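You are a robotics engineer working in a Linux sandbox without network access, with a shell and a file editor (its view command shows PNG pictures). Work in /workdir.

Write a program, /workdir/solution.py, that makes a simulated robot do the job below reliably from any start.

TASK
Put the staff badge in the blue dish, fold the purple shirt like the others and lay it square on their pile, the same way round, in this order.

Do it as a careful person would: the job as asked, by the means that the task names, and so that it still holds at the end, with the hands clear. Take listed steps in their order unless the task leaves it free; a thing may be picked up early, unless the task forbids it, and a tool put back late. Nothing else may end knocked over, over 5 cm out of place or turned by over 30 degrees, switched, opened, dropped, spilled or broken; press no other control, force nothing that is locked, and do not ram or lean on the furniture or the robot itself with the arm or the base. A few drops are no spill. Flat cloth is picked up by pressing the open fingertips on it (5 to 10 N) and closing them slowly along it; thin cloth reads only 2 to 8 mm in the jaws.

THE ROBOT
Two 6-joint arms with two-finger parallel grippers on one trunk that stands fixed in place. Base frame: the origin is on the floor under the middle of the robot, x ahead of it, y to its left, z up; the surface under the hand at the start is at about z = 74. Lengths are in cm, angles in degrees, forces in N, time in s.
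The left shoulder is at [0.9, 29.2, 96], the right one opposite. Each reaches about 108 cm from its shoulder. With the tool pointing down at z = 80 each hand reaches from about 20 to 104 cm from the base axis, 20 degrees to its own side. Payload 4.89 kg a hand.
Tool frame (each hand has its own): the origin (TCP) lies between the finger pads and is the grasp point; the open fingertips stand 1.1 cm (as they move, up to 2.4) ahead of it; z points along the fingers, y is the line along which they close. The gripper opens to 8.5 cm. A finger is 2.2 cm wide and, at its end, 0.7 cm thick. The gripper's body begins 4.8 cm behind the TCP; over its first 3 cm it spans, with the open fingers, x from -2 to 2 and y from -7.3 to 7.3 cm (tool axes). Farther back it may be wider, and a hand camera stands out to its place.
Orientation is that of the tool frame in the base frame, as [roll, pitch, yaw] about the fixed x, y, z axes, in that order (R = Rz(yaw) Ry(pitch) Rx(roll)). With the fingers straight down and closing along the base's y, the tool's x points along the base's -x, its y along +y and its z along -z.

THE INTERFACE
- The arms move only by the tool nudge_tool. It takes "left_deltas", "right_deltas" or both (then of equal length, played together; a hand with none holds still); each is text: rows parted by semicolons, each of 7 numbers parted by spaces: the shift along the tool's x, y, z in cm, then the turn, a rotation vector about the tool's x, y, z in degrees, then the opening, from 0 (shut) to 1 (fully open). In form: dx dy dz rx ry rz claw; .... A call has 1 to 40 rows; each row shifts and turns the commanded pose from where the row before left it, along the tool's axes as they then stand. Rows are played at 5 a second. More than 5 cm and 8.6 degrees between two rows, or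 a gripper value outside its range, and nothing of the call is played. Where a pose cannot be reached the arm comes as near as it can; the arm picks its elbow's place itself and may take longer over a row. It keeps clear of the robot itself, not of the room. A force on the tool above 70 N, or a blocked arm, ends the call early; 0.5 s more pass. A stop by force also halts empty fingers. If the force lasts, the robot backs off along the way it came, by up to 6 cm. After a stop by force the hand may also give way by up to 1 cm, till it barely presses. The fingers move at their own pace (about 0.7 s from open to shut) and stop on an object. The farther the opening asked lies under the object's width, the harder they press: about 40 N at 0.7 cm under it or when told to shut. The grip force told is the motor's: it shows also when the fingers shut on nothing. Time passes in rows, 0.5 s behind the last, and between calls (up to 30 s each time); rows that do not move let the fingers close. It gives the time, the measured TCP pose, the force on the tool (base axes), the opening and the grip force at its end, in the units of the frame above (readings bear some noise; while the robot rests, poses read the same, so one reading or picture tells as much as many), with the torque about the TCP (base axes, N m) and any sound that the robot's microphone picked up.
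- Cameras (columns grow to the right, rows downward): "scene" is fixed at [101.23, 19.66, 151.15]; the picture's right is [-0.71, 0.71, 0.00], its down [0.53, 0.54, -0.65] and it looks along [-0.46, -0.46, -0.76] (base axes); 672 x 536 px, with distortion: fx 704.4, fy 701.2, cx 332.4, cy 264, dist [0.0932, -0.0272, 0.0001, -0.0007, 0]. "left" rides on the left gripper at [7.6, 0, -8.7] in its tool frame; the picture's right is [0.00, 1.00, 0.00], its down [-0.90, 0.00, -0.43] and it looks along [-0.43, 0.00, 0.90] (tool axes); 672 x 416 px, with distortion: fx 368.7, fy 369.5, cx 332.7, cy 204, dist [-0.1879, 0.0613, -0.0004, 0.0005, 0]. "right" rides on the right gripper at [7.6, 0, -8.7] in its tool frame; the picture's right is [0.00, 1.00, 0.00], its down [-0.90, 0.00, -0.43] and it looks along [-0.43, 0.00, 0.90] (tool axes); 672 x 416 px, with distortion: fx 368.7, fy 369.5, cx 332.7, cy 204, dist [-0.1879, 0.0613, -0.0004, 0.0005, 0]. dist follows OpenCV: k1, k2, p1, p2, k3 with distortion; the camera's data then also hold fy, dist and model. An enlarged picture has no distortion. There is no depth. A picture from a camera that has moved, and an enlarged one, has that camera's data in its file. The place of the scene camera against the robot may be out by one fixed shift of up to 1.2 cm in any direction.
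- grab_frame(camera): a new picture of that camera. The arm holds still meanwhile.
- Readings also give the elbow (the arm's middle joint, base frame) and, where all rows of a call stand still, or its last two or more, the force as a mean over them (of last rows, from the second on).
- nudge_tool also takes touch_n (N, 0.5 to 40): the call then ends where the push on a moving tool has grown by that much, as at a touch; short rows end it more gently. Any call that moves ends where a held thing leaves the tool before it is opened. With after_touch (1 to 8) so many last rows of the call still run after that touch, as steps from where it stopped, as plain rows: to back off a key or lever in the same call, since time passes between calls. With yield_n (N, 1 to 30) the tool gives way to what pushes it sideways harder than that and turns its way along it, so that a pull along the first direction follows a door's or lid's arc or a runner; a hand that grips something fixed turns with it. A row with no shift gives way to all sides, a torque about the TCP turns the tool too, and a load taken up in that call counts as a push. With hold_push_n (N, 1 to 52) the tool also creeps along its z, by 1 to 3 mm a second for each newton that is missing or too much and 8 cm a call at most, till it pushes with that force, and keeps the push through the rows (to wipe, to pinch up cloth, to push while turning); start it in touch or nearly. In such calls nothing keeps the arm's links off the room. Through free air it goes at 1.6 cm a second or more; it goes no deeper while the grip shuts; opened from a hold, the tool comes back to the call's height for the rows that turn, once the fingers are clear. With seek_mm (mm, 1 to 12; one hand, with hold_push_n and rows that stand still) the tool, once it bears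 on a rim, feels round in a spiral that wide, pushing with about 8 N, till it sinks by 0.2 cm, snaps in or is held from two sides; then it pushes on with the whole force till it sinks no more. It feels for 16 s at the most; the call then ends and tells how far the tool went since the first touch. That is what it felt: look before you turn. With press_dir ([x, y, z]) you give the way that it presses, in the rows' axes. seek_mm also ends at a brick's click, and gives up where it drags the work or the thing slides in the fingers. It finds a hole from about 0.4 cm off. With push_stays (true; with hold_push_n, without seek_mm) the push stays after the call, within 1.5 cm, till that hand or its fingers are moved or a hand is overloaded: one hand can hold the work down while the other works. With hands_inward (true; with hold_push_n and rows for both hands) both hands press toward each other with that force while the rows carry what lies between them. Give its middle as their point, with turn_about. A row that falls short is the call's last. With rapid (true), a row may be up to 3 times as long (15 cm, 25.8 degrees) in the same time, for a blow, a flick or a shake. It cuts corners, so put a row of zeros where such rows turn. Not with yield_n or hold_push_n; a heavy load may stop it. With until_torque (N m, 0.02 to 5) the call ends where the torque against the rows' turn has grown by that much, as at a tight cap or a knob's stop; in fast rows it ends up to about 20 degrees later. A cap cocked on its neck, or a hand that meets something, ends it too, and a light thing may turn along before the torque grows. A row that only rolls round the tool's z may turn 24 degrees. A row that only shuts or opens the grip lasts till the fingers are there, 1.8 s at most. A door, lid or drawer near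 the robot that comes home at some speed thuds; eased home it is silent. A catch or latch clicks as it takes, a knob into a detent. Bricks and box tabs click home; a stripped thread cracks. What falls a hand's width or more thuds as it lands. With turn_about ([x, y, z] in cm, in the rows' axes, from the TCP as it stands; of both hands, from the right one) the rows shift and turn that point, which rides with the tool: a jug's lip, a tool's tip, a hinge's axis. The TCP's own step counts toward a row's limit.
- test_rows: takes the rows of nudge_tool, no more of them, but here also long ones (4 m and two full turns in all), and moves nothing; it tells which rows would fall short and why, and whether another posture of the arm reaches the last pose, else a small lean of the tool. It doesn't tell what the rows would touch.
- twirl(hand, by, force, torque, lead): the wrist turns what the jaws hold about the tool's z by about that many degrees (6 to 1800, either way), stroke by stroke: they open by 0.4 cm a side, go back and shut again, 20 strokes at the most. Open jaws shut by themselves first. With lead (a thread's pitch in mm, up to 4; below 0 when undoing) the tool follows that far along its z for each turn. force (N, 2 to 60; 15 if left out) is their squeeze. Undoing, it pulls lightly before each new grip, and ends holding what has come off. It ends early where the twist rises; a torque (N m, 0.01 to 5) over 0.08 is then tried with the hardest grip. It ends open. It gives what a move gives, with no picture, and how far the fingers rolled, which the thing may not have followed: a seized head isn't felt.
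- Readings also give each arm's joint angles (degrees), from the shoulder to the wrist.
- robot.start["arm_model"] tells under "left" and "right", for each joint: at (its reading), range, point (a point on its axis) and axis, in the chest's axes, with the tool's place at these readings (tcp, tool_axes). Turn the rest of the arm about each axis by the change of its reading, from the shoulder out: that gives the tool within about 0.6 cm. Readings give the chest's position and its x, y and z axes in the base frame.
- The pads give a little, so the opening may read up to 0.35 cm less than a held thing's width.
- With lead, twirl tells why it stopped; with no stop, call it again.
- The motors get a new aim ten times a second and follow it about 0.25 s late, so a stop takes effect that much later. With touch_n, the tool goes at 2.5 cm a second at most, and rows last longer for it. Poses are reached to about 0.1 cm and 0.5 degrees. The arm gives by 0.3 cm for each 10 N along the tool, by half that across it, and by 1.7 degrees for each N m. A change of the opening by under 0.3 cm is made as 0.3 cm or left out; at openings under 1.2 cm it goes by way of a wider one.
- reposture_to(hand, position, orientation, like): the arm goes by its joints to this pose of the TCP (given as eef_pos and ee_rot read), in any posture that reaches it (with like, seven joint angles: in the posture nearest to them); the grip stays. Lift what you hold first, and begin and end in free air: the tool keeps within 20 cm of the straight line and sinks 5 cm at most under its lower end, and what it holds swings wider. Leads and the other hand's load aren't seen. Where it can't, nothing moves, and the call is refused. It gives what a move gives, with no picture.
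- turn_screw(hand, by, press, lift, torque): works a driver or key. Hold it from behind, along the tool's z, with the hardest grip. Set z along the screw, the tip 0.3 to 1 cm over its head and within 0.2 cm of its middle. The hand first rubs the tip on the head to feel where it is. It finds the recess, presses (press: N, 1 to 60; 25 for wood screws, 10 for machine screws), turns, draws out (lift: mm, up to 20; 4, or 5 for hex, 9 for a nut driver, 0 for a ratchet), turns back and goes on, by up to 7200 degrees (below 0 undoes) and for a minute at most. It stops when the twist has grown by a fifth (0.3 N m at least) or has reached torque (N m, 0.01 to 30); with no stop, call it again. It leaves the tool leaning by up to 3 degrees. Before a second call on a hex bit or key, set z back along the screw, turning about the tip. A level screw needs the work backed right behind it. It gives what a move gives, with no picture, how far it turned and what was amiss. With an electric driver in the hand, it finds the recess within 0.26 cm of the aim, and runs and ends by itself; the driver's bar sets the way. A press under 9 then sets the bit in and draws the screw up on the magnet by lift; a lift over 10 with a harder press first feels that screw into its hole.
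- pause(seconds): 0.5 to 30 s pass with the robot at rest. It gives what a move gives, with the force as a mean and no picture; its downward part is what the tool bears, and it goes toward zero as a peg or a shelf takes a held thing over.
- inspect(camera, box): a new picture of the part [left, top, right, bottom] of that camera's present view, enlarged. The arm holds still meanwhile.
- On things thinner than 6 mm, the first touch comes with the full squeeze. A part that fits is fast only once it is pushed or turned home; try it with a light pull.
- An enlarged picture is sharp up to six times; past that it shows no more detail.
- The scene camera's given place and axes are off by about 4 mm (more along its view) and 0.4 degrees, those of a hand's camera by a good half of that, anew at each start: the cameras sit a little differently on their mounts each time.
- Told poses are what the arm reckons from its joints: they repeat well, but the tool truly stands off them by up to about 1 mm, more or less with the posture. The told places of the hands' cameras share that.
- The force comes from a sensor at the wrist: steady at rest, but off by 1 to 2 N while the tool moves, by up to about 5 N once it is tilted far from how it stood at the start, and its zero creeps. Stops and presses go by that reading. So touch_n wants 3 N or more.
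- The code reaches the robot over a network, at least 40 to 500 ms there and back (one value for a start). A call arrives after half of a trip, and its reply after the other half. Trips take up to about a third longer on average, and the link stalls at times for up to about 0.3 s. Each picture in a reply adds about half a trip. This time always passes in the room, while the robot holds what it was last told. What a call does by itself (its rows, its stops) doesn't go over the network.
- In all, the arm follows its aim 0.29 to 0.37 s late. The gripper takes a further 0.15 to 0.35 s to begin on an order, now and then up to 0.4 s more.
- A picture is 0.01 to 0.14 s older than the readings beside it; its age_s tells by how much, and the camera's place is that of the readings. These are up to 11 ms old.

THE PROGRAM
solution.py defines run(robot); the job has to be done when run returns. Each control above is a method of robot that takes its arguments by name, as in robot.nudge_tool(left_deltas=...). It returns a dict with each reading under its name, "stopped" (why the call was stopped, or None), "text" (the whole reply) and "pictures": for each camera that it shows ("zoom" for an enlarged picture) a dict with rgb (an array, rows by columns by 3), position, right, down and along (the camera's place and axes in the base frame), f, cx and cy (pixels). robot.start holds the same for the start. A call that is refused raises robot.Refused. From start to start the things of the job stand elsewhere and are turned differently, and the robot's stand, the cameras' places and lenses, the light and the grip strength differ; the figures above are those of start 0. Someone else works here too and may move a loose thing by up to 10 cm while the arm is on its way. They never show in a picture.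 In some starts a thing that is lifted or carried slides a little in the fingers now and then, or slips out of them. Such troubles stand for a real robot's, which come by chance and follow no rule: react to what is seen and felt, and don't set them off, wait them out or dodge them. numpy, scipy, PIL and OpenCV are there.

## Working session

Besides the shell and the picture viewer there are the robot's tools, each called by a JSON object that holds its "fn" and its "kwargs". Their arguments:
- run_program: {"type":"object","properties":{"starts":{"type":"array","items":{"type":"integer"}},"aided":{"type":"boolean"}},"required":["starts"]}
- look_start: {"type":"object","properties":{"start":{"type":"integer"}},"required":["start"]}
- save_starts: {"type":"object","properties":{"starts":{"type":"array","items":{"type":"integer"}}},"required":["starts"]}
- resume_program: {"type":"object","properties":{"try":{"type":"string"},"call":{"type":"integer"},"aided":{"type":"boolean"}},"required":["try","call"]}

Start 0 reads:
t: 0.0
left_eef_pos: [55.48, 7.88, 101.71]
left_ee_rot: [-180.0, 0.0, 180.0]
left_wrist_force: [0.0, 0.0, 0.0]
left_torque: [0.0, 0.0, 0.0]
left_grip_width: 8.51
left_grasp_force: 0.0
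left_joint angles: [21.7, 15.0, 0.0, 91.4, 106.5, 90.0, 21.7]
left_elbow: [15.98, 37.31, 136.99]
right_eef_pos: [58.58, -42.24, 104.29]
right_ee_rot: [180.0, 0.0, 180.0]
right_wrist_force: [0.0, 0.0, 0.0]
right_torque: [0.0, 0.0, 0.0]
right_grip_width: 8.51
right_grasp_force: 0.1
right_joint angles: [-15.0, 3.9, 0.0, 100.7, 104.6, 90.0, -15.0]
right_elbow: [9.0, -42.09, 138.42]
chest position: [-0.0, -0.0, 96.01]
chest axes: [[1.0, 0.0, 0.0], [0.0, 1.0, 0.0], [0.0, 0.0, 1.0]]
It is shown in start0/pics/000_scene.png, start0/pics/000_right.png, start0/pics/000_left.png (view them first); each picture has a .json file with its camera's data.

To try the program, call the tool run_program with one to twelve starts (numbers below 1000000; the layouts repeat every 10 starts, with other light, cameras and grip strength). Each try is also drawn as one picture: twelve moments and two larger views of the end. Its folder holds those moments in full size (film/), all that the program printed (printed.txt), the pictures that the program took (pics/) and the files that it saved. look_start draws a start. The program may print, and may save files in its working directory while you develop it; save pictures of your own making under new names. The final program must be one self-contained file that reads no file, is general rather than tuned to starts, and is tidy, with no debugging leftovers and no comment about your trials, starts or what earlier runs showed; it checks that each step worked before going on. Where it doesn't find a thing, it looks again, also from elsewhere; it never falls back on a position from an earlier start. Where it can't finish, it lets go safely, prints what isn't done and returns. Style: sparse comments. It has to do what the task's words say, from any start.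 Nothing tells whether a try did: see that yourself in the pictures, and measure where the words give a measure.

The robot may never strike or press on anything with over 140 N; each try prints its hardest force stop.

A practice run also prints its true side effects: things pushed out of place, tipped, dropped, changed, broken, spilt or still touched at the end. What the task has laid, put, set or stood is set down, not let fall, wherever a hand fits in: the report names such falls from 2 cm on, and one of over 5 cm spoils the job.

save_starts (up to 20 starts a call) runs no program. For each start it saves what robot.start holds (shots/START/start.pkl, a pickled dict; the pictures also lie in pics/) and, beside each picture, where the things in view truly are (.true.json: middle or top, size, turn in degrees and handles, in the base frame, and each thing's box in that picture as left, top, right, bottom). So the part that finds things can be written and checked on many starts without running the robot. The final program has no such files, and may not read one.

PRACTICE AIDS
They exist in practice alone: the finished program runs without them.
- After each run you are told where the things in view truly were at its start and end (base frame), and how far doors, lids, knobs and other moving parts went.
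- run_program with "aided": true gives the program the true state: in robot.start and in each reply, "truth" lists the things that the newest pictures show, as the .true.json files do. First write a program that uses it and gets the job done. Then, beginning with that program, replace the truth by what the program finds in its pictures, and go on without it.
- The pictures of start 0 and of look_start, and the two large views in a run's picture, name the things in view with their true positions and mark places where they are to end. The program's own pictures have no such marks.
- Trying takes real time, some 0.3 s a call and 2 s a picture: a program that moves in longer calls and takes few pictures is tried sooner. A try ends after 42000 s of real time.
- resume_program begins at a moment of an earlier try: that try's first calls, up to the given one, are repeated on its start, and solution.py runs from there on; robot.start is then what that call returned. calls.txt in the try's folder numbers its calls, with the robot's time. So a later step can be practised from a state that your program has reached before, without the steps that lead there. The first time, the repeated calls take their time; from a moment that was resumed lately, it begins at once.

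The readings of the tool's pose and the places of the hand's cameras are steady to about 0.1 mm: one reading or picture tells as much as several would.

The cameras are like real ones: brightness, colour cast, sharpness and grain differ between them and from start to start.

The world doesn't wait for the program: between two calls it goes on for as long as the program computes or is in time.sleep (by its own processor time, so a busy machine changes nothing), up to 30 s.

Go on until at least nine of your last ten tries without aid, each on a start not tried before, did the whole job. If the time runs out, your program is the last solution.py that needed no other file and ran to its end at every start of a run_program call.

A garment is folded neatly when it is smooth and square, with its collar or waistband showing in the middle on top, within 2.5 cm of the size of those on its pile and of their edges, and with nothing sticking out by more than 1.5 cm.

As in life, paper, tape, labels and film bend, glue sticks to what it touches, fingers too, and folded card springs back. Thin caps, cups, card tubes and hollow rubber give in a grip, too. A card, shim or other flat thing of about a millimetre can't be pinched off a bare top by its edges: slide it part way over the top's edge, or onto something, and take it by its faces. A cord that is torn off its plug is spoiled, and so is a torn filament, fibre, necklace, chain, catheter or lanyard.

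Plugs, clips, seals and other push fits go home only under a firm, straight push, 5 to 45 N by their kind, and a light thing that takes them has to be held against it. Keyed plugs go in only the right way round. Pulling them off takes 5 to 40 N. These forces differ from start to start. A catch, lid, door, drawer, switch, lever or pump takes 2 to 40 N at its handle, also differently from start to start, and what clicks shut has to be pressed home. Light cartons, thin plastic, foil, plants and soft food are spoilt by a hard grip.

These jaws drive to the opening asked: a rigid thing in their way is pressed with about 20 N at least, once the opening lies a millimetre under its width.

```bash
cd /workdir; ls -laR . | head -50; for f in start0/pics/*.json; do echo $f; cat $f; echo; done; nproc; free -g; python3 -c "import cv2, scipy, numpy, sys; print(cv2.__version__, scipy.__version__, numpy.__version__, sys.version)"; pip list 2>/dev/null | head -80
```

```text
.:
total 16
drwxr-xr-x  4 agent agent 4096 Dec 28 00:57 .
drwxr-xr-x 22 root  root  4096 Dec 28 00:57 ..
drwxr-xr-x  2 agent agent 4096 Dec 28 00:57 pics
drwxr-xr-x  3 agent agent 4096 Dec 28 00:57 start0

./pics:
total 8
drwxr-xr-x 2 agent agent 4096 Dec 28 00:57 .
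drwxr-xr-x 4 agent agent 4096 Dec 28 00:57 ..

./start0:
total 12
drwxr-xr-x 3 agent agent 4096 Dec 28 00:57 .
drwxr-xr-x 4 agent agent 4096 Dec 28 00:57 ..
drwxr-xr-x 2 agent agent 4096 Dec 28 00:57 pics

./start0/pics:
total 1064
drwxr-xr-x 2 agent agent   4096 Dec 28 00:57 .
drwxr-xr-x 3 agent agent   4096 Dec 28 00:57 ..
-rw-r--r-- 1 agent agent    267 Jan  1  1970 000_left.json
-rw-r--r-- 1 agent agent 338576 Jan  1  1970 000_left.png
-rw-r--r-- 1 agent agent    273 Jan  1  1970 000_right.json
-rw-r--r-- 1 agent agent 330164 Jan  1  1970 000_right.png
-rw-r--r-- 1 agent agent    274 Jan  1  1970 000_scene.json
-rw-r--r-- 1 agent agent 393514 Jan  1  1970 000_scene.png
start0/pics/000_left.json
{"position": [47.89, 7.74, 110.39], "right": [0.0007, 1.0, 0.0009], "down": [0.9028, -0.0011, 0.43], "along": [0.43, 0.0005, -0.9028], "f": 368.7, "cx": 332.7, "cy": 204.0, "fy": 369.5, "dist": [-0.1879, 0.0613, -0.0004, 0.0005, 0], "model": "radial", "age_s": 0.023}
start0/pics/000_right.json
{"position": [50.91, -42.32, 113.03], "right": [0.0005, 1.0, 0.0003], "down": [0.9026, -0.0005, 0.4304], "along": [0.4304, 0.0001, -0.9026], "f": 368.7, "cx": 332.7, "cy": 204.0, "fy": 369.5, "dist": [-0.1879, 0.0613, -0.0004, 0.0005, 0], "model": "radial", "age_s": 0.039}
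start0/pics/000_scene.json
{"position": [101.23, 19.66, 151.15], "right": [-0.708, 0.7063, 0.0], "down": [0.5337, 0.535, -0.6549], "along": [-0.4626, -0.4637, -0.7557], "f": 704.4, "cx": 332.4, "cy": 264.0, "fy": 701.2, "dist": [0.0932, -0.0272, 0.0001, -0.0007, 0], "model": "radial", "age_s": 0.086}
2
               total        used        free      shared  buff/cache   available
Mem:               3           0           3           0           0           3
Swap:              0           0           0
4.12.0 1.16.1 2.3.5 3.13.15 (main, Aug  5 2026, 12:25:43) [GCC 15.3.0]
```

View /workdir/start0/pics/000_scene.png

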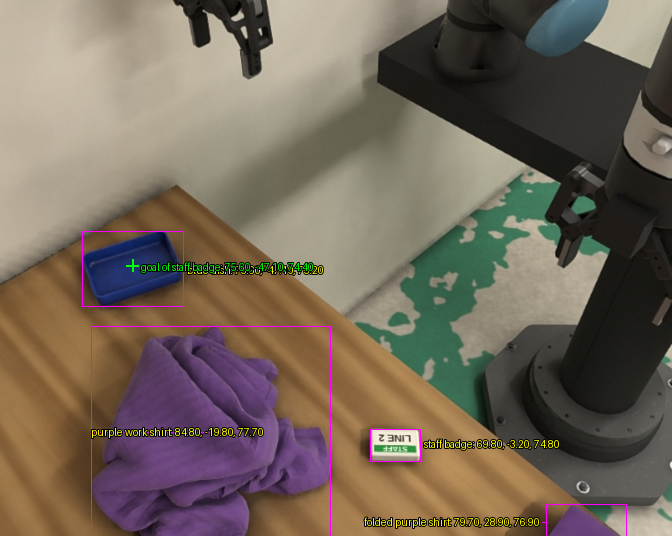

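View /workdir/start0/pics/000_left.png

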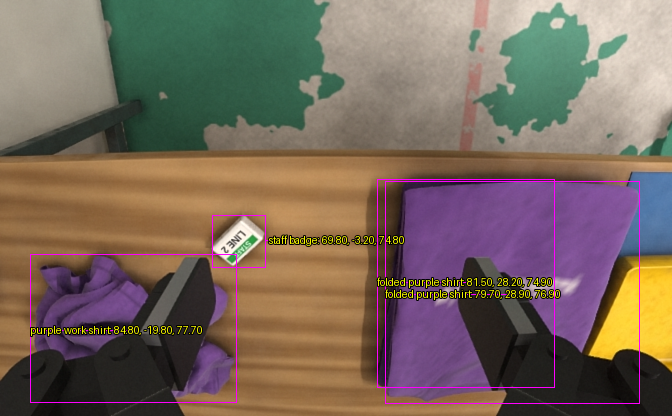

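View /workdir/start0/pics/000_right.png

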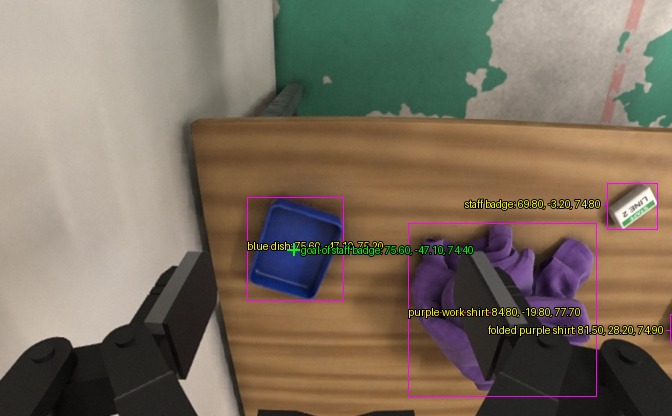

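{"fn": "save_starts", "kwargs": {"starts": [0,1,2,3,4,5,6,7,8,9,10,11,12,13,14,15,16,17,18,19]}}

```text
shots/0: start.pkl, pics/000_scene.true.json, pics/000_right.true.json, pics/000_left.true.json
shots/1: start.pkl, pics/000_scene.true.json, pics/000_right.true.json, pics/000_left.true.json
shots/2: start.pkl, pics/000_scene.true.json, pics/000_right.true.json, pics/000_left.true.json
shots/3: start.pkl, pics/000_scene.true.json, pics/000_right.true.json, pics/000_left.true.json
shots/4: start.pkl, pics/000_scene.true.json, pics/000_right.true.json, pics/000_left.true.json
shots/5: start.pkl, pics/000_scene.true.json, pics/000_right.true.json, pics/000_left.true.json
shots/6: start.pkl, pics/000_scene.true.json, pics/000_right.true.json, pics/000_left.true.json
shots/7: start.pkl, pics/000_scene.true.json, pics/000_right.true.json, pics/000_left.true.json
shots/8: start.pkl, pics/000_scene.true.json, pics/000_right.true.json, pics/000_left.true.json
shots/9: start.pkl, pics/000_scene.true.json, pics/000_right.true.json, pics/000_left.true.json
shots/10: start.pkl, pics/000_scene.true.json, pics/000_right.true.json, pics/000_left.true.json
shots/11: start.pkl, pics/000_scene.true.json, pics/000_right.true.json, pics/000_left.true.json
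shots/12: start.pkl, pics/000_scene.true.json, pics/000_right.true.json, pics/000_left.true.json
shots/13: start.pkl, pics/000_scene.true.json, pics/000_right.true.json, pics/000_left.true.json
shots/14: start.pkl, pics/000_scene.true.json, pics/000_right.true.json, pics/000_left.true.json
shots/15: start.pkl, pics/000_scene.true.json, pics/000_right.true.json, pics/000_left.true.json
shots/16: start.pkl, pics/000_scene.true.json, pics/000_right.true.json, pics/000_left.true.json
shots/17: start.pkl, pics/000_scene.true.json, pics/000_right.true.json, pics/000_left.true.json
shots/18: start.pkl, pics/000_scene.true.json, pics/000_right.true.json, pics/000_left.true.json
shots/19: start.pkl, pics/000_scene.true.json, pics/000_right.true.json, pics/000_left.true.json
```

{"fn": "look_start", "kwargs": {"start": 1}}

```text
t: 0.0
left_eef_pos: [55.83, 4.61, 101.93]
left_ee_rot: [180.0, 0.0, 180.0]
left_wrist_force: [0.0, 0.0, 0.0]
left_torque: [0.0, 0.0, 0.0]
left_grip_width: 8.51
left_grasp_force: 0.1
left_joint angles: [24.5, 17.9, 0.0, 87.4, 105.2, 90.0, 24.4]
left_elbow: [17.6, 36.01, 136.5]
right_eef_pos: [50.61, -36.12, 104.63]
right_ee_rot: [-180.0, 0.0, -180.0]
right_wrist_force: [0.0, 0.0, 0.0]
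right_torque: [0.0, 0.0, 0.0]
right_grip_width: 8.51
right_grasp_force: 0.0
right_joint angles: [-9.8, -6.9, 0.0, 110.7, 103.8, 90.0, -9.8]
right_elbow: [1.13, -40.39, 138.19]
chest position: [0.01, 0.01, 96.0]
chest axes: [[1.0, 0.0, 0.0], [0.0, 1.0, 0.0], [0.0, 0.0, 1.0]]
pictures: runs/002_start1/pics/000_scene.png, runs/002_start1/pics/000_right.png, runs/002_start1/pics/000_left.png
```

```bash
cd /workdir; ls shots/0 shots/0/pics; for i in 0 1; do for c in scene left right; do echo $i $c; cat shots/$i/pics/000_$c.true.json; echo; done; done; python3 -c "
import pickle
d=pickle.load(open('shots/0/start.pkl','rb'))
for k,v in d.items():
    if k=='pictures':
        for kk,vv in v.items(): print(kk,{a:(b if a!='rgb' else b.shape) for a,b in vv.items()})
    else: print(k,v)
"; python3 -c "
import sys,pkgutil
print([m.name for m in pkgutil.iter_modules() if not m.name.startswith('_')][:400])"; which gcc g++ cc clang
```

```text
shots/0:
pics
start.pkl

shots/0/pics:
000_left.json
000_left.png
000_left.true.json
000_right.json
000_right.png
000_right.true.json
000_scene.json
000_scene.png
000_scene.true.json
0 scene
{"time_s": 0.0, "things": [{"name": "staff badge", "centre": [69.8, -3.2, 74.8], "size": [5.6, 3.4, 1.6], "yaw": -46.0, "tilt": 0, "foot_top_z": [74.0, 75.6], "box": [370, 429, 420, 461]}, {"name": "dish", "top": [75.6, -47.1, 74.4], "size": [8.4, 11.4], "yaw": -110.0}, {"name": "purple work shirt", "centre": [84.8, -19.8, 77.7], "corners": [[77.2, -6.4, 74.2], [74.3, -31.2, 75.1], [93.4, -24.3, 79.8], [96.6, -10.0, 74.1]], "top_z": 84.8, "own_corners": [[75.0, -23.8, 74.2], [84.3, -16.5, 74.3], [75.7, -8.5, 74.1], [80.0, -25.5, 74.1]], "lies_open": 0.14, "neck": [95.5, -9.6, 74.2], "box": [91, 326, 330, 541]}, {"name": "blue dish", "centre": [75.6, -47.1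, 75.2], "size": [9.0, 12.0, 2.5], "yaw": -110.0, "tilt": 0, "foot_top_z": [74.0, 76.5], "box": [82, 231, 183, 306]}, {"name": "folded purple shirt", "centre": [79.7, 28.9, 76.9], "size": [28.6, 37.2, 2.0], "yaw": -89.0, "tilt": 0, "foot_top_z": [76.0, 77.9], "box": [546, 504, 626, 542]}, {"name": "folded purple shirt", "centre": [81.5, 28.2, 74.9], "size": [28.6, 37.2, 2.0], "yaw": -91.0, "tilt": 0, "foot_top_z": [73.6, 76.2]}]}
0 left
{"time_s": 0.0, "things": [{"name": "staff badge", "centre": [69.8, -3.2, 74.8], "size": [5.6, 3.4, 1.6], "yaw": -46.0, "tilt": 0, "foot_top_z": [74.0, 75.6], "box": [212, 215, 265, 267]}, {"name": "dish", "top": [75.6, -47.1, 74.4], "size": [8.4, 11.4], "yaw": -110.0}, {"name": "purple work shirt", "centre": [84.8, -19.8, 77.7], "corners": [[77.2, -6.4, 74.2], [74.3, -31.2, 75.1], [93.4, -24.3, 79.8], [96.6, -10.0, 74.1]], "top_z": 84.8, "own_corners": [[75.0, -23.8, 74.2], [84.3, -16.5, 74.3], [75.7, -8.5, 74.1], [80.0, -25.5, 74.1]], "lies_open": 0.14, "neck": [95.5, -9.6, 74.2], "box": [30, 254, 236, 402]}, {"name": "blue dish", "centre": [75.6, -47.1, 75.2], "size": [9.0, 12.0, 2.5], "yaw": -110.0, "tilt": 0, "foot_top_z": [74.0, 76.5]}, {"name": "folded purple shirt", "centre": [79.7, 28.9, 76.9], "size": [28.6, 37.2, 2.0], "yaw": -89.0, "tilt": 0, "foot_top_z": [76.0, 77.9], "box": [385, 181, 639, 403]}, {"name": "folded purple shirt", "centre": [81.5, 28.2, 74.9], "size": [28.6, 37.2, 2.0], "yaw": -91.0, "tilt": 0, "foot_top_z": [73.6, 76.2], "box": [377, 179, 554, 387]}]}
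0 right
{"time_s": 0.0, "things": [{"name": "staff badge", "centre": [69.8, -3.2, 74.8], "size": [5.6, 3.4, 1.6], "yaw": -46.0, "tilt": 0, "foot_top_z": [74.0, 75.6], "box": [607, 183, 657, 229]}, {"name": "dish", "top": [75.6, -47.1, 74.4], "size": [8.4, 11.4], "yaw": -110.0}, {"name": "purple work shirt", "centre": [84.8, -19.8, 77.7], "corners": [[77.2, -6.4, 74.2], [74.3, -31.2, 75.1], [93.4, -24.3, 79.8], [96.6, -10.0, 74.1]], "top_z": 84.8, "own_corners": [[75.0, -23.8, 74.2], [84.3, -16.5, 74.3], [75.7, -8.5, 74.1], [80.0, -25.5, 74.1]], "lies_open": 0.14, "neck": [95.5, -9.6, 74.2], "box": [408, 223, 596, 396]}, {"name": "blue dish", "centre": [75.6, -47.1, 75.2], "size": [9.0, 12.0, 2.5], "yaw": -110.0, "tilt": 0, "foot_top_z": [74.0, 76.5], "box": [247, 197, 343, 300]}, {"name": "folded purple shirt", "centre": [79.7, 28.9, 76.9], "size": [28.6, 37.2, 2.0], "yaw": -89.0, "tilt": 0, "foot_top_z": [76.0, 77.9]}, {"name": "folded purple shirt", "centre": [81.5, 28.2, 74.9], "size": [28.6, 37.2, 2.0], "yaw": -91.0, "tilt": 0, "foot_top_z": [73.6, 76.2], "box": [670, 314, 679, 342]}]}
1 scene
{"time_s": 0.0, "things": [{"name": "staff badge", "centre": [70.0, 4.0, 74.8], "size": [5.6, 3.4, 1.6], "yaw": -5.0, "tilt": 0, "foot_top_z": [74.0, 75.6], "box": [519, 256, 557, 297]}, {"name": "dish", "top": [75.1, -51.5, 74.4], "size": [8.4, 11.4], "yaw": -85.0}, {"name": "purple work shirt", "centre": [84.8, -19.8, 77.7], "corners": [[77.2, -6.4, 74.2], [74.3, -31.2, 75.1], [93.4, -24.3, 79.8], [96.6, -10.0, 74.1]], "top_z": 84.8, "own_corners": [[75.0, -23.8, 74.2], [84.3, -16.5, 74.3], [75.7, -8.5, 74.1], [80.0, -25.5, 74.1]], "lies_open": 0.14, "neck": [95.5, -9.6, 74.2], "box": [305, 329, 540, 517]}, {"name": "blue dish", "centre": [75.1, -51.5, 75.2], "size": [9.0, 12.0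, 2.5], "yaw": -85.0, "tilt": 0, "foot_top_z": [74.0, 76.5], "box": [99, 364, 197, 477]}, {"name": "folded purple shirt", "centre": [79.7, 28.9, 76.9], "size": [28.6, 37.2, 2.0], "yaw": -89.0, "tilt": 0, "foot_top_z": [76.0, 77.9], "box": [588, 179, 679, 348]}, {"name": "folded purple shirt", "centre": [81.5, 28.2, 74.9], "size": [28.6, 37.2, 2.0], "yaw": -91.0, "tilt": 0, "foot_top_z": [73.6, 76.2], "box": [585, 213, 679, 376]}]}
1 left
{"time_s": 0.0, "things": [{"name": "staff badge", "centre": [70.0, 4.0, 74.8], "size": [5.6, 3.4, 1.6], "yaw": -5.0, "tilt": 0, "foot_top_z": [74.0, 75.6], "box": [312, 216, 345, 265]}, {"name": "dish", "top": [75.1, -51.5, 74.4], "size": [8.4, 11.4], "yaw": -85.0}, {"name": "purple work shirt", "centre": [84.8, -19.8, 77.7], "corners": [[77.2, -6.4, 74.2], [74.3, -31.2, 75.1], [93.4, -24.3, 79.8], [96.6, -10.0, 74.1]], "top_z": 84.8, "own_corners": [[75.0, -23.8, 74.2], [84.3, -16.5, 74.3], [75.7, -8.5, 74.1], [80.0, -25.5, 74.1]], "lies_open": 0.14, "neck": [95.5, -9.6, 74.2], "box": [49, 252, 257, 416]}, {"name": "blue dish", "centre": [75.1, -51.5, 75.2], "size": [9.0, 12.0, 2.5], "yaw": -85.0, "tilt": 0, "foot_top_z": [74.0, 76.5]}, {"name": "folded purple shirt", "centre": [79.7, 28.9, 76.9], "size": [28.6, 37.2, 2.0], "yaw": -89.0, "tilt": 0, "foot_top_z": [76.0, 77.9], "box": [407, 179, 663, 402]}, {"name": "folded purple shirt", "centre": [81.5, 28.2, 74.9], "size": [28.6, 37.2, 2.0], "yaw": -91.0, "tilt": 0, "foot_top_z": [73.6, 76.2], "box": [397, 177, 572, 386]}]}
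1 right
{"time_s": 0.0, "things": [{"name": "staff badge", "centre": [70.0, 4.0, 74.8], "size": [5.6, 3.4, 1.6], "yaw": -5.0, "tilt": 0, "foot_top_z": [74.0, 75.6], "box": [595, 239, 634, 278]}, {"name": "dish", "top": [75.1, -51.5, 74.4], "size": [8.4, 11.4], "yaw": -85.0}, {"name": "purple work shirt", "centre": [84.8, -19.8, 77.7], "corners": [[77.2, -6.4, 74.2], [74.3, -31.2, 75.1], [93.4, -24.3, 79.8], [96.6, -10.0, 74.1]], "top_z": 84.8, "own_corners": [[75.0, -23.8, 74.2], [84.3, -16.5, 74.3], [75.7, -8.5, 74.1], [80.0, -25.5, 74.1]], "lies_open": 0.14, "neck": [95.5, -9.6, 74.2], "box": [355, 276, 538, 429]}, {"name": "blue dish", "centre": [75.1, -51.5, 75.2], "size": [9.0, 12.0, 2.5], "yaw": -85.0, "tilt": 0, "foot_top_z": [74.0, 76.5], "box": [193, 255, 257, 339]}, {"name": "folded purple shirt", "centre": [79.7, 28.9, 76.9], "size": [28.6, 37.2, 2.0], "yaw": -89.0, "tilt": 0, "foot_top_z": [76.0, 77.9], "box": [637, 279, 680, 385]}, {"name": "folded purple shirt", "centre": [81.5, 28.2, 74.9], "size": [28.6, 37.2, 2.0], "yaw": -91.0, "tilt": 0, "foot_top_z": [73.6, 76.2], "box": [623, 247, 680, 355]}]}
stopped None
text t: 0.0
left_eef_pos: [55.48, 7.88, 101.71]
left_ee_rot: [-180.0, 0.0, 180.0]
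left_wrist_force: [0.0, 0.0, 0.0]
left_torque: [0.0, 0.0, 0.0]
left_grip_width: 8.51
left_grasp_force: 0.0
left_joint angles: [21.7, 15.0, 0.0, 91.4, 106.5, 90.0, 21.7]
left_elbow: [15.98, 37.31, 136.99]
right_eef_pos: [58.58, -42.24, 104.29]
right_ee_rot: [180.0, 0.0, 180.0]
right_wrist_force: [0.0, 0.0, 0.0]
right_torque: [0.0, 0.0, 0.0]
right_grip_width: 8.51
right_grasp_force: 0.1
right_joint angles: [-15.0, 3.9, 0.0, 100.7, 104.6, 90.0, -15.0]
right_elbow: [9.0, -42.09, 138.42]
chest position: [-0.0, -0.0, 96.01]
chest axes: [[1.0, 0.0, 0.0], [0.0, 1.0, 0.0], [0.0, 0.0, 1.0]]
t 0.0
left_eef_pos [55.48, 7.88, 101.71]
left_ee_rot [-180.0, 0.0, 180.0]
left_wrist_force [0.0, 0.0, 0.0]
left_torque [0.0, 0.0, 0.0]
left_grip_width 8.51
left_grasp_force 0.0
left_joint angles [21.7, 15.0, 0.0, 91.4, 106.5, 90.0, 21.7]
left_elbow [15.98, 37.31, 136.99]
right_eef_pos [58.58, -42.24, 104.29]
right_ee_rot [180.0, 0.0, 180.0]
right_wrist_force [0.0, 0.0, 0.0]
right_torque [0.0, 0.0, 0.0]
right_grip_width 8.51
right_grasp_force 0.1
right_joint angles [-15.0, 3.9, 0.0, 100.7, 104.6, 90.0, -15.0]
right_elbow [9.0, -42.09, 138.42]
chest position [-0.0, -0.0, 96.01]
chest axes [[1.0, 0.0, 0.0], [0.0, 1.0, 0.0], [0.0, 0.0, 1.0]]
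scene {'position': array([101.23,  19.66, 151.15]), 'right': array([-0.708 ,  0.7063,  0.    ]), 'down': array([ 0.5337,  0.535 , -0.6549]), 'along': array([-0.4626, -0.4637, -0.7557]), 'f': 704.4, 'cx': 332.4, 'cy': 264.0, 'fy': 701.2, 'dist': array([ 0.0932, -0.0272,  0.0001, -0.0007,  0.    ]), 'model': 'radial', 'age_s': 0.086, 'rgb': (536, 672, 3)}
right {'position': array([ 50.91, -42.32, 113.03]), 'right': array([5.e-04, 1.e+00, 3.e-04]), 'down': array([ 9.026e-01, -5.000e-04,  4.304e-01]), 'along': array([ 4.304e-01,  1.000e-04, -9.026e-01]), 'f': 368.7, 'cx': 332.7, 'cy': 204.0, 'fy': 369.5, 'dist': array([-0.1879,  0.0613, -0.0004,  0.0005,  0.    ]), 'model': 'radial', 'age_s': 0.039, 'rgb': (416, 672, 3)}
left {'position': array([ 47.89,   7.74, 110.39]), 'right': array([7.e-04, 1.e+00, 9.e-04]), 'down': array([ 0.9028, -0.0011,  0.43  ]), 'along': array([ 4.300e-01,  5.000e-04, -9.028e-01]), 'f': 368.7, 'cx': 332.7, 'cy': 204.0, 'fy': 369.5, 'dist': array([-0.1879,  0.0613, -0.0004,  0.0005,  0.    ]), 'model': 'radial', 'age_s': 0.023, 'rgb': (416, 672, 3)}
arm_model {'left': {'at': [21.73, 15.03, 0.0, 91.45, 106.46, 90.0, 21.73], 'range': [[-170.0, 170.0], [-95.0, 112.0], [0.0, 0.0], [2.0, 164.0], [-66.0, 273.0], [-170.0, 170.0], [-175.0, 175.0]], 'point': [[6.0, 42.0, 0.0], [0.89, 29.18, 0.0], [0.89, 29.18, 0.0], [15.98, 37.27, 41.05], [50.9, 23.36, 29.93], [46.2, 11.56, 29.93], [55.49, 7.86, 19.93]], 'axis': [[0.0, 0.0, -1.0], [0.3702, 0.929, 0.0], [0.0, 0.0, 0.0], [0.3702, 0.929, 0.0], [-0.3702, -0.929, 0.0], [0.929, -0.3702, -0.0003], [0.0002, -0.0002, 1.0]], 'slides': [False, False, False, False, False, False, False], 'tcp': [55.48, 7.86, 5.72], 'tool_axes': [[-1.0, -0.0001, 0.0002], [-0.0001, 1.0, 0.0002], [-0.0002, 0.0002, -1.0]]}, 'right': {'at': [-15.02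, 3.93, 0.0, 100.71, 104.64, 90.02, -15.04], 'range': [[-170.0, 170.0], [-95.0, 112.0], [0.0, 0.0], [2.0, 164.0], [-66.0, 273.0], [-170.0, 170.0], [-175.0, 175.0]], 'point': [[6.0, -42.0, 0.0], [9.58, -28.67, 0.0], [9.58, -28.67, 0.0], [9.0, -42.08, 42.4], [45.63, -51.91, 32.49], [48.92, -39.64, 32.49], [58.58, -42.24, 22.49]], 'axis': [[0.0, 0.0, 1.0], [0.2592, 0.9658, 0.0], [0.0, 0.0, 0.0], [0.2592, 0.9658, 0.0], [-0.2592, -0.9658, 0.0], [-0.9658, 0.2592, 0.0], [-0.0001, -0.0003, -1.0]], 'slides': [False, False, False, False, False, False, False], 'tcp': [58.58, -42.24, 8.29], 'tool_axes': [[-1.0, -0.0003, 0.0001], [-0.0003, 1.0, -0.0003], [-0.0001, -0.0003, -1.0]]}}
['cv2', 'robot_link', 'abc', 'antigravity', 'argparse', 'ast', 'asyncio', 'base64', 'bdb', 'bisect', 'bz2', 'cProfile', 'calendar', 'cmd', 'code', 'codecs', 'codeop', 'collections', 'colorsys', 'compileall', 'concurrent', 'configparser', 'contextlib', 'contextvars', 'copy', 'copyreg', 'csv', 'ctypes', 'curses', 'dataclasses', 'datetime', 'dbm', 'decimal', 'difflib', 'dis', 'doctest', 'email', 'encodings', 'ensurepip', 'enum', 'filecmp', 'fileinput', 'fnmatch', 'fractions', 'ftplib', 'functools', 'genericpath', 'getopt', 'getpass', 'gettext', 'glob', 'graphlib', 'gzip', 'hashlib', 'heapq', 'hmac', 'html', 'http', 'idlelib', 'imaplib', 'importlib', 'inspect', 'io', 'ipaddress', 'json', 'keyword', 'linecache', 'locale', 'logging', 'lzma', 'mailbox', 'mimetypes', 'modulefinder', 'multiprocessing', 'netrc', 'ntpath', 'nturl2path', 'numbers', 'opcode', 'operator', 'optparse', 'os', 'pathlib', 'pdb', 'pickle', 'pickletools', 'pkgutil', 'platform', 'plistlib', 'poplib', 'posixpath', 'pprint', 'profile', 'pstats', 'pty', 'py_compile', 'pyclbr', 'pydoc', 'pydoc_data', 'queue', 'quopri', 'random', 're', 'reprlib', 'rlcompleter',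 'runpy', 'sched', 'secrets', 'selectors', 'shelve', 'shlex', 'shutil', 'signal', 'site', 'smtplib', 'socket', 'socketserver', 'sqlite3', 'sre_compile', 'sre_constants', 'sre_parse', 'ssl', 'stat', 'statistics', 'string', 'stringprep', 'struct', 'subprocess', 'symtable', 'sysconfig', 'tabnanny', 'tarfile', 'tempfile', 'test', 'textwrap', 'this', 'threading', 'timeit', 'tkinter', 'token', 'tokenize', 'tomllib', 'trace', 'traceback', 'tracemalloc', 'tty', 'turtle', 'turtledemo', 'types', 'typing', 'unittest', 'urllib', 'uuid', 'venv', 'warnings', 'wave', 'weakref', 'webbrowser', 'wsgiref', 'xml', 'xmlrpc', 'zipapp', 'zipfile', 'zipimport', 'zoneinfo', 'array', 'binascii', 'cmath', 'fcntl', 'grp', 'math', 'mmap', 'pyexpat', 'readline', 'resource', 'select', 'syslog', 'termios', 'unicodedata', 'xxlimited', 'xxlimited_35', 'xxsubtype', 'zlib', 'OpenGL', 'PIL', 'absl', 'etils', 'fsspec', 'glfw', 'importlib_resources', 'mujoco', 'numpy', 'scipy', 'typing_extensions', 'zipp']which: no gcc in (/usr/local/sbin:/usr/local/bin:/usr/sbin:/usr/bin:/sbin:/bin)
which: no g++ in (/usr/local/sbin:/usr/local/bin:/usr/sbin:/usr/bin:/sbin:/bin)
which: no cc in (/usr/local/sbin:/usr/local/bin:/usr/sbin:/usr/bin:/sbin:/bin)
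which: no clang in (/usr/local/sbin:/usr/local/bin:/usr/sbin:/usr/bin:/sbin:/bin)
```

```bash
cd /workdir; mkdir -p tmp; python3 -c "
import pickle, numpy as np, cv2
for g in range(2):
  rows=[]
  for i in range(g*5,g*5+5):
    d=pickle.load(open(f'shots/{i}/start.pkl','rb'))
    ims=[]
    for c in ['scene','right','left']:
        im=d['pictures'][c]['rgb']
        im=cv2.resize(im,(int(im.shape[1]*330/im.shape[0]),330),interpolation=cv2.INTER_AREA)
        ims.append(im)
    r=np.hstack(ims); cv2.putText(r,str(i),(5,25),0,1,(255,0,0),2)
    rows.append(r)
  w=max(r.shape[1] for r in rows)
  rows=[np.pad(r,((0,0),(0,w-r.shape[1]),(0,0))) for r in rows]
  cv2.imwrite(f'tmp/ov{g}.png',np.vstack(rows)[:,:,::-1])
"
```

```text
(no output)
```

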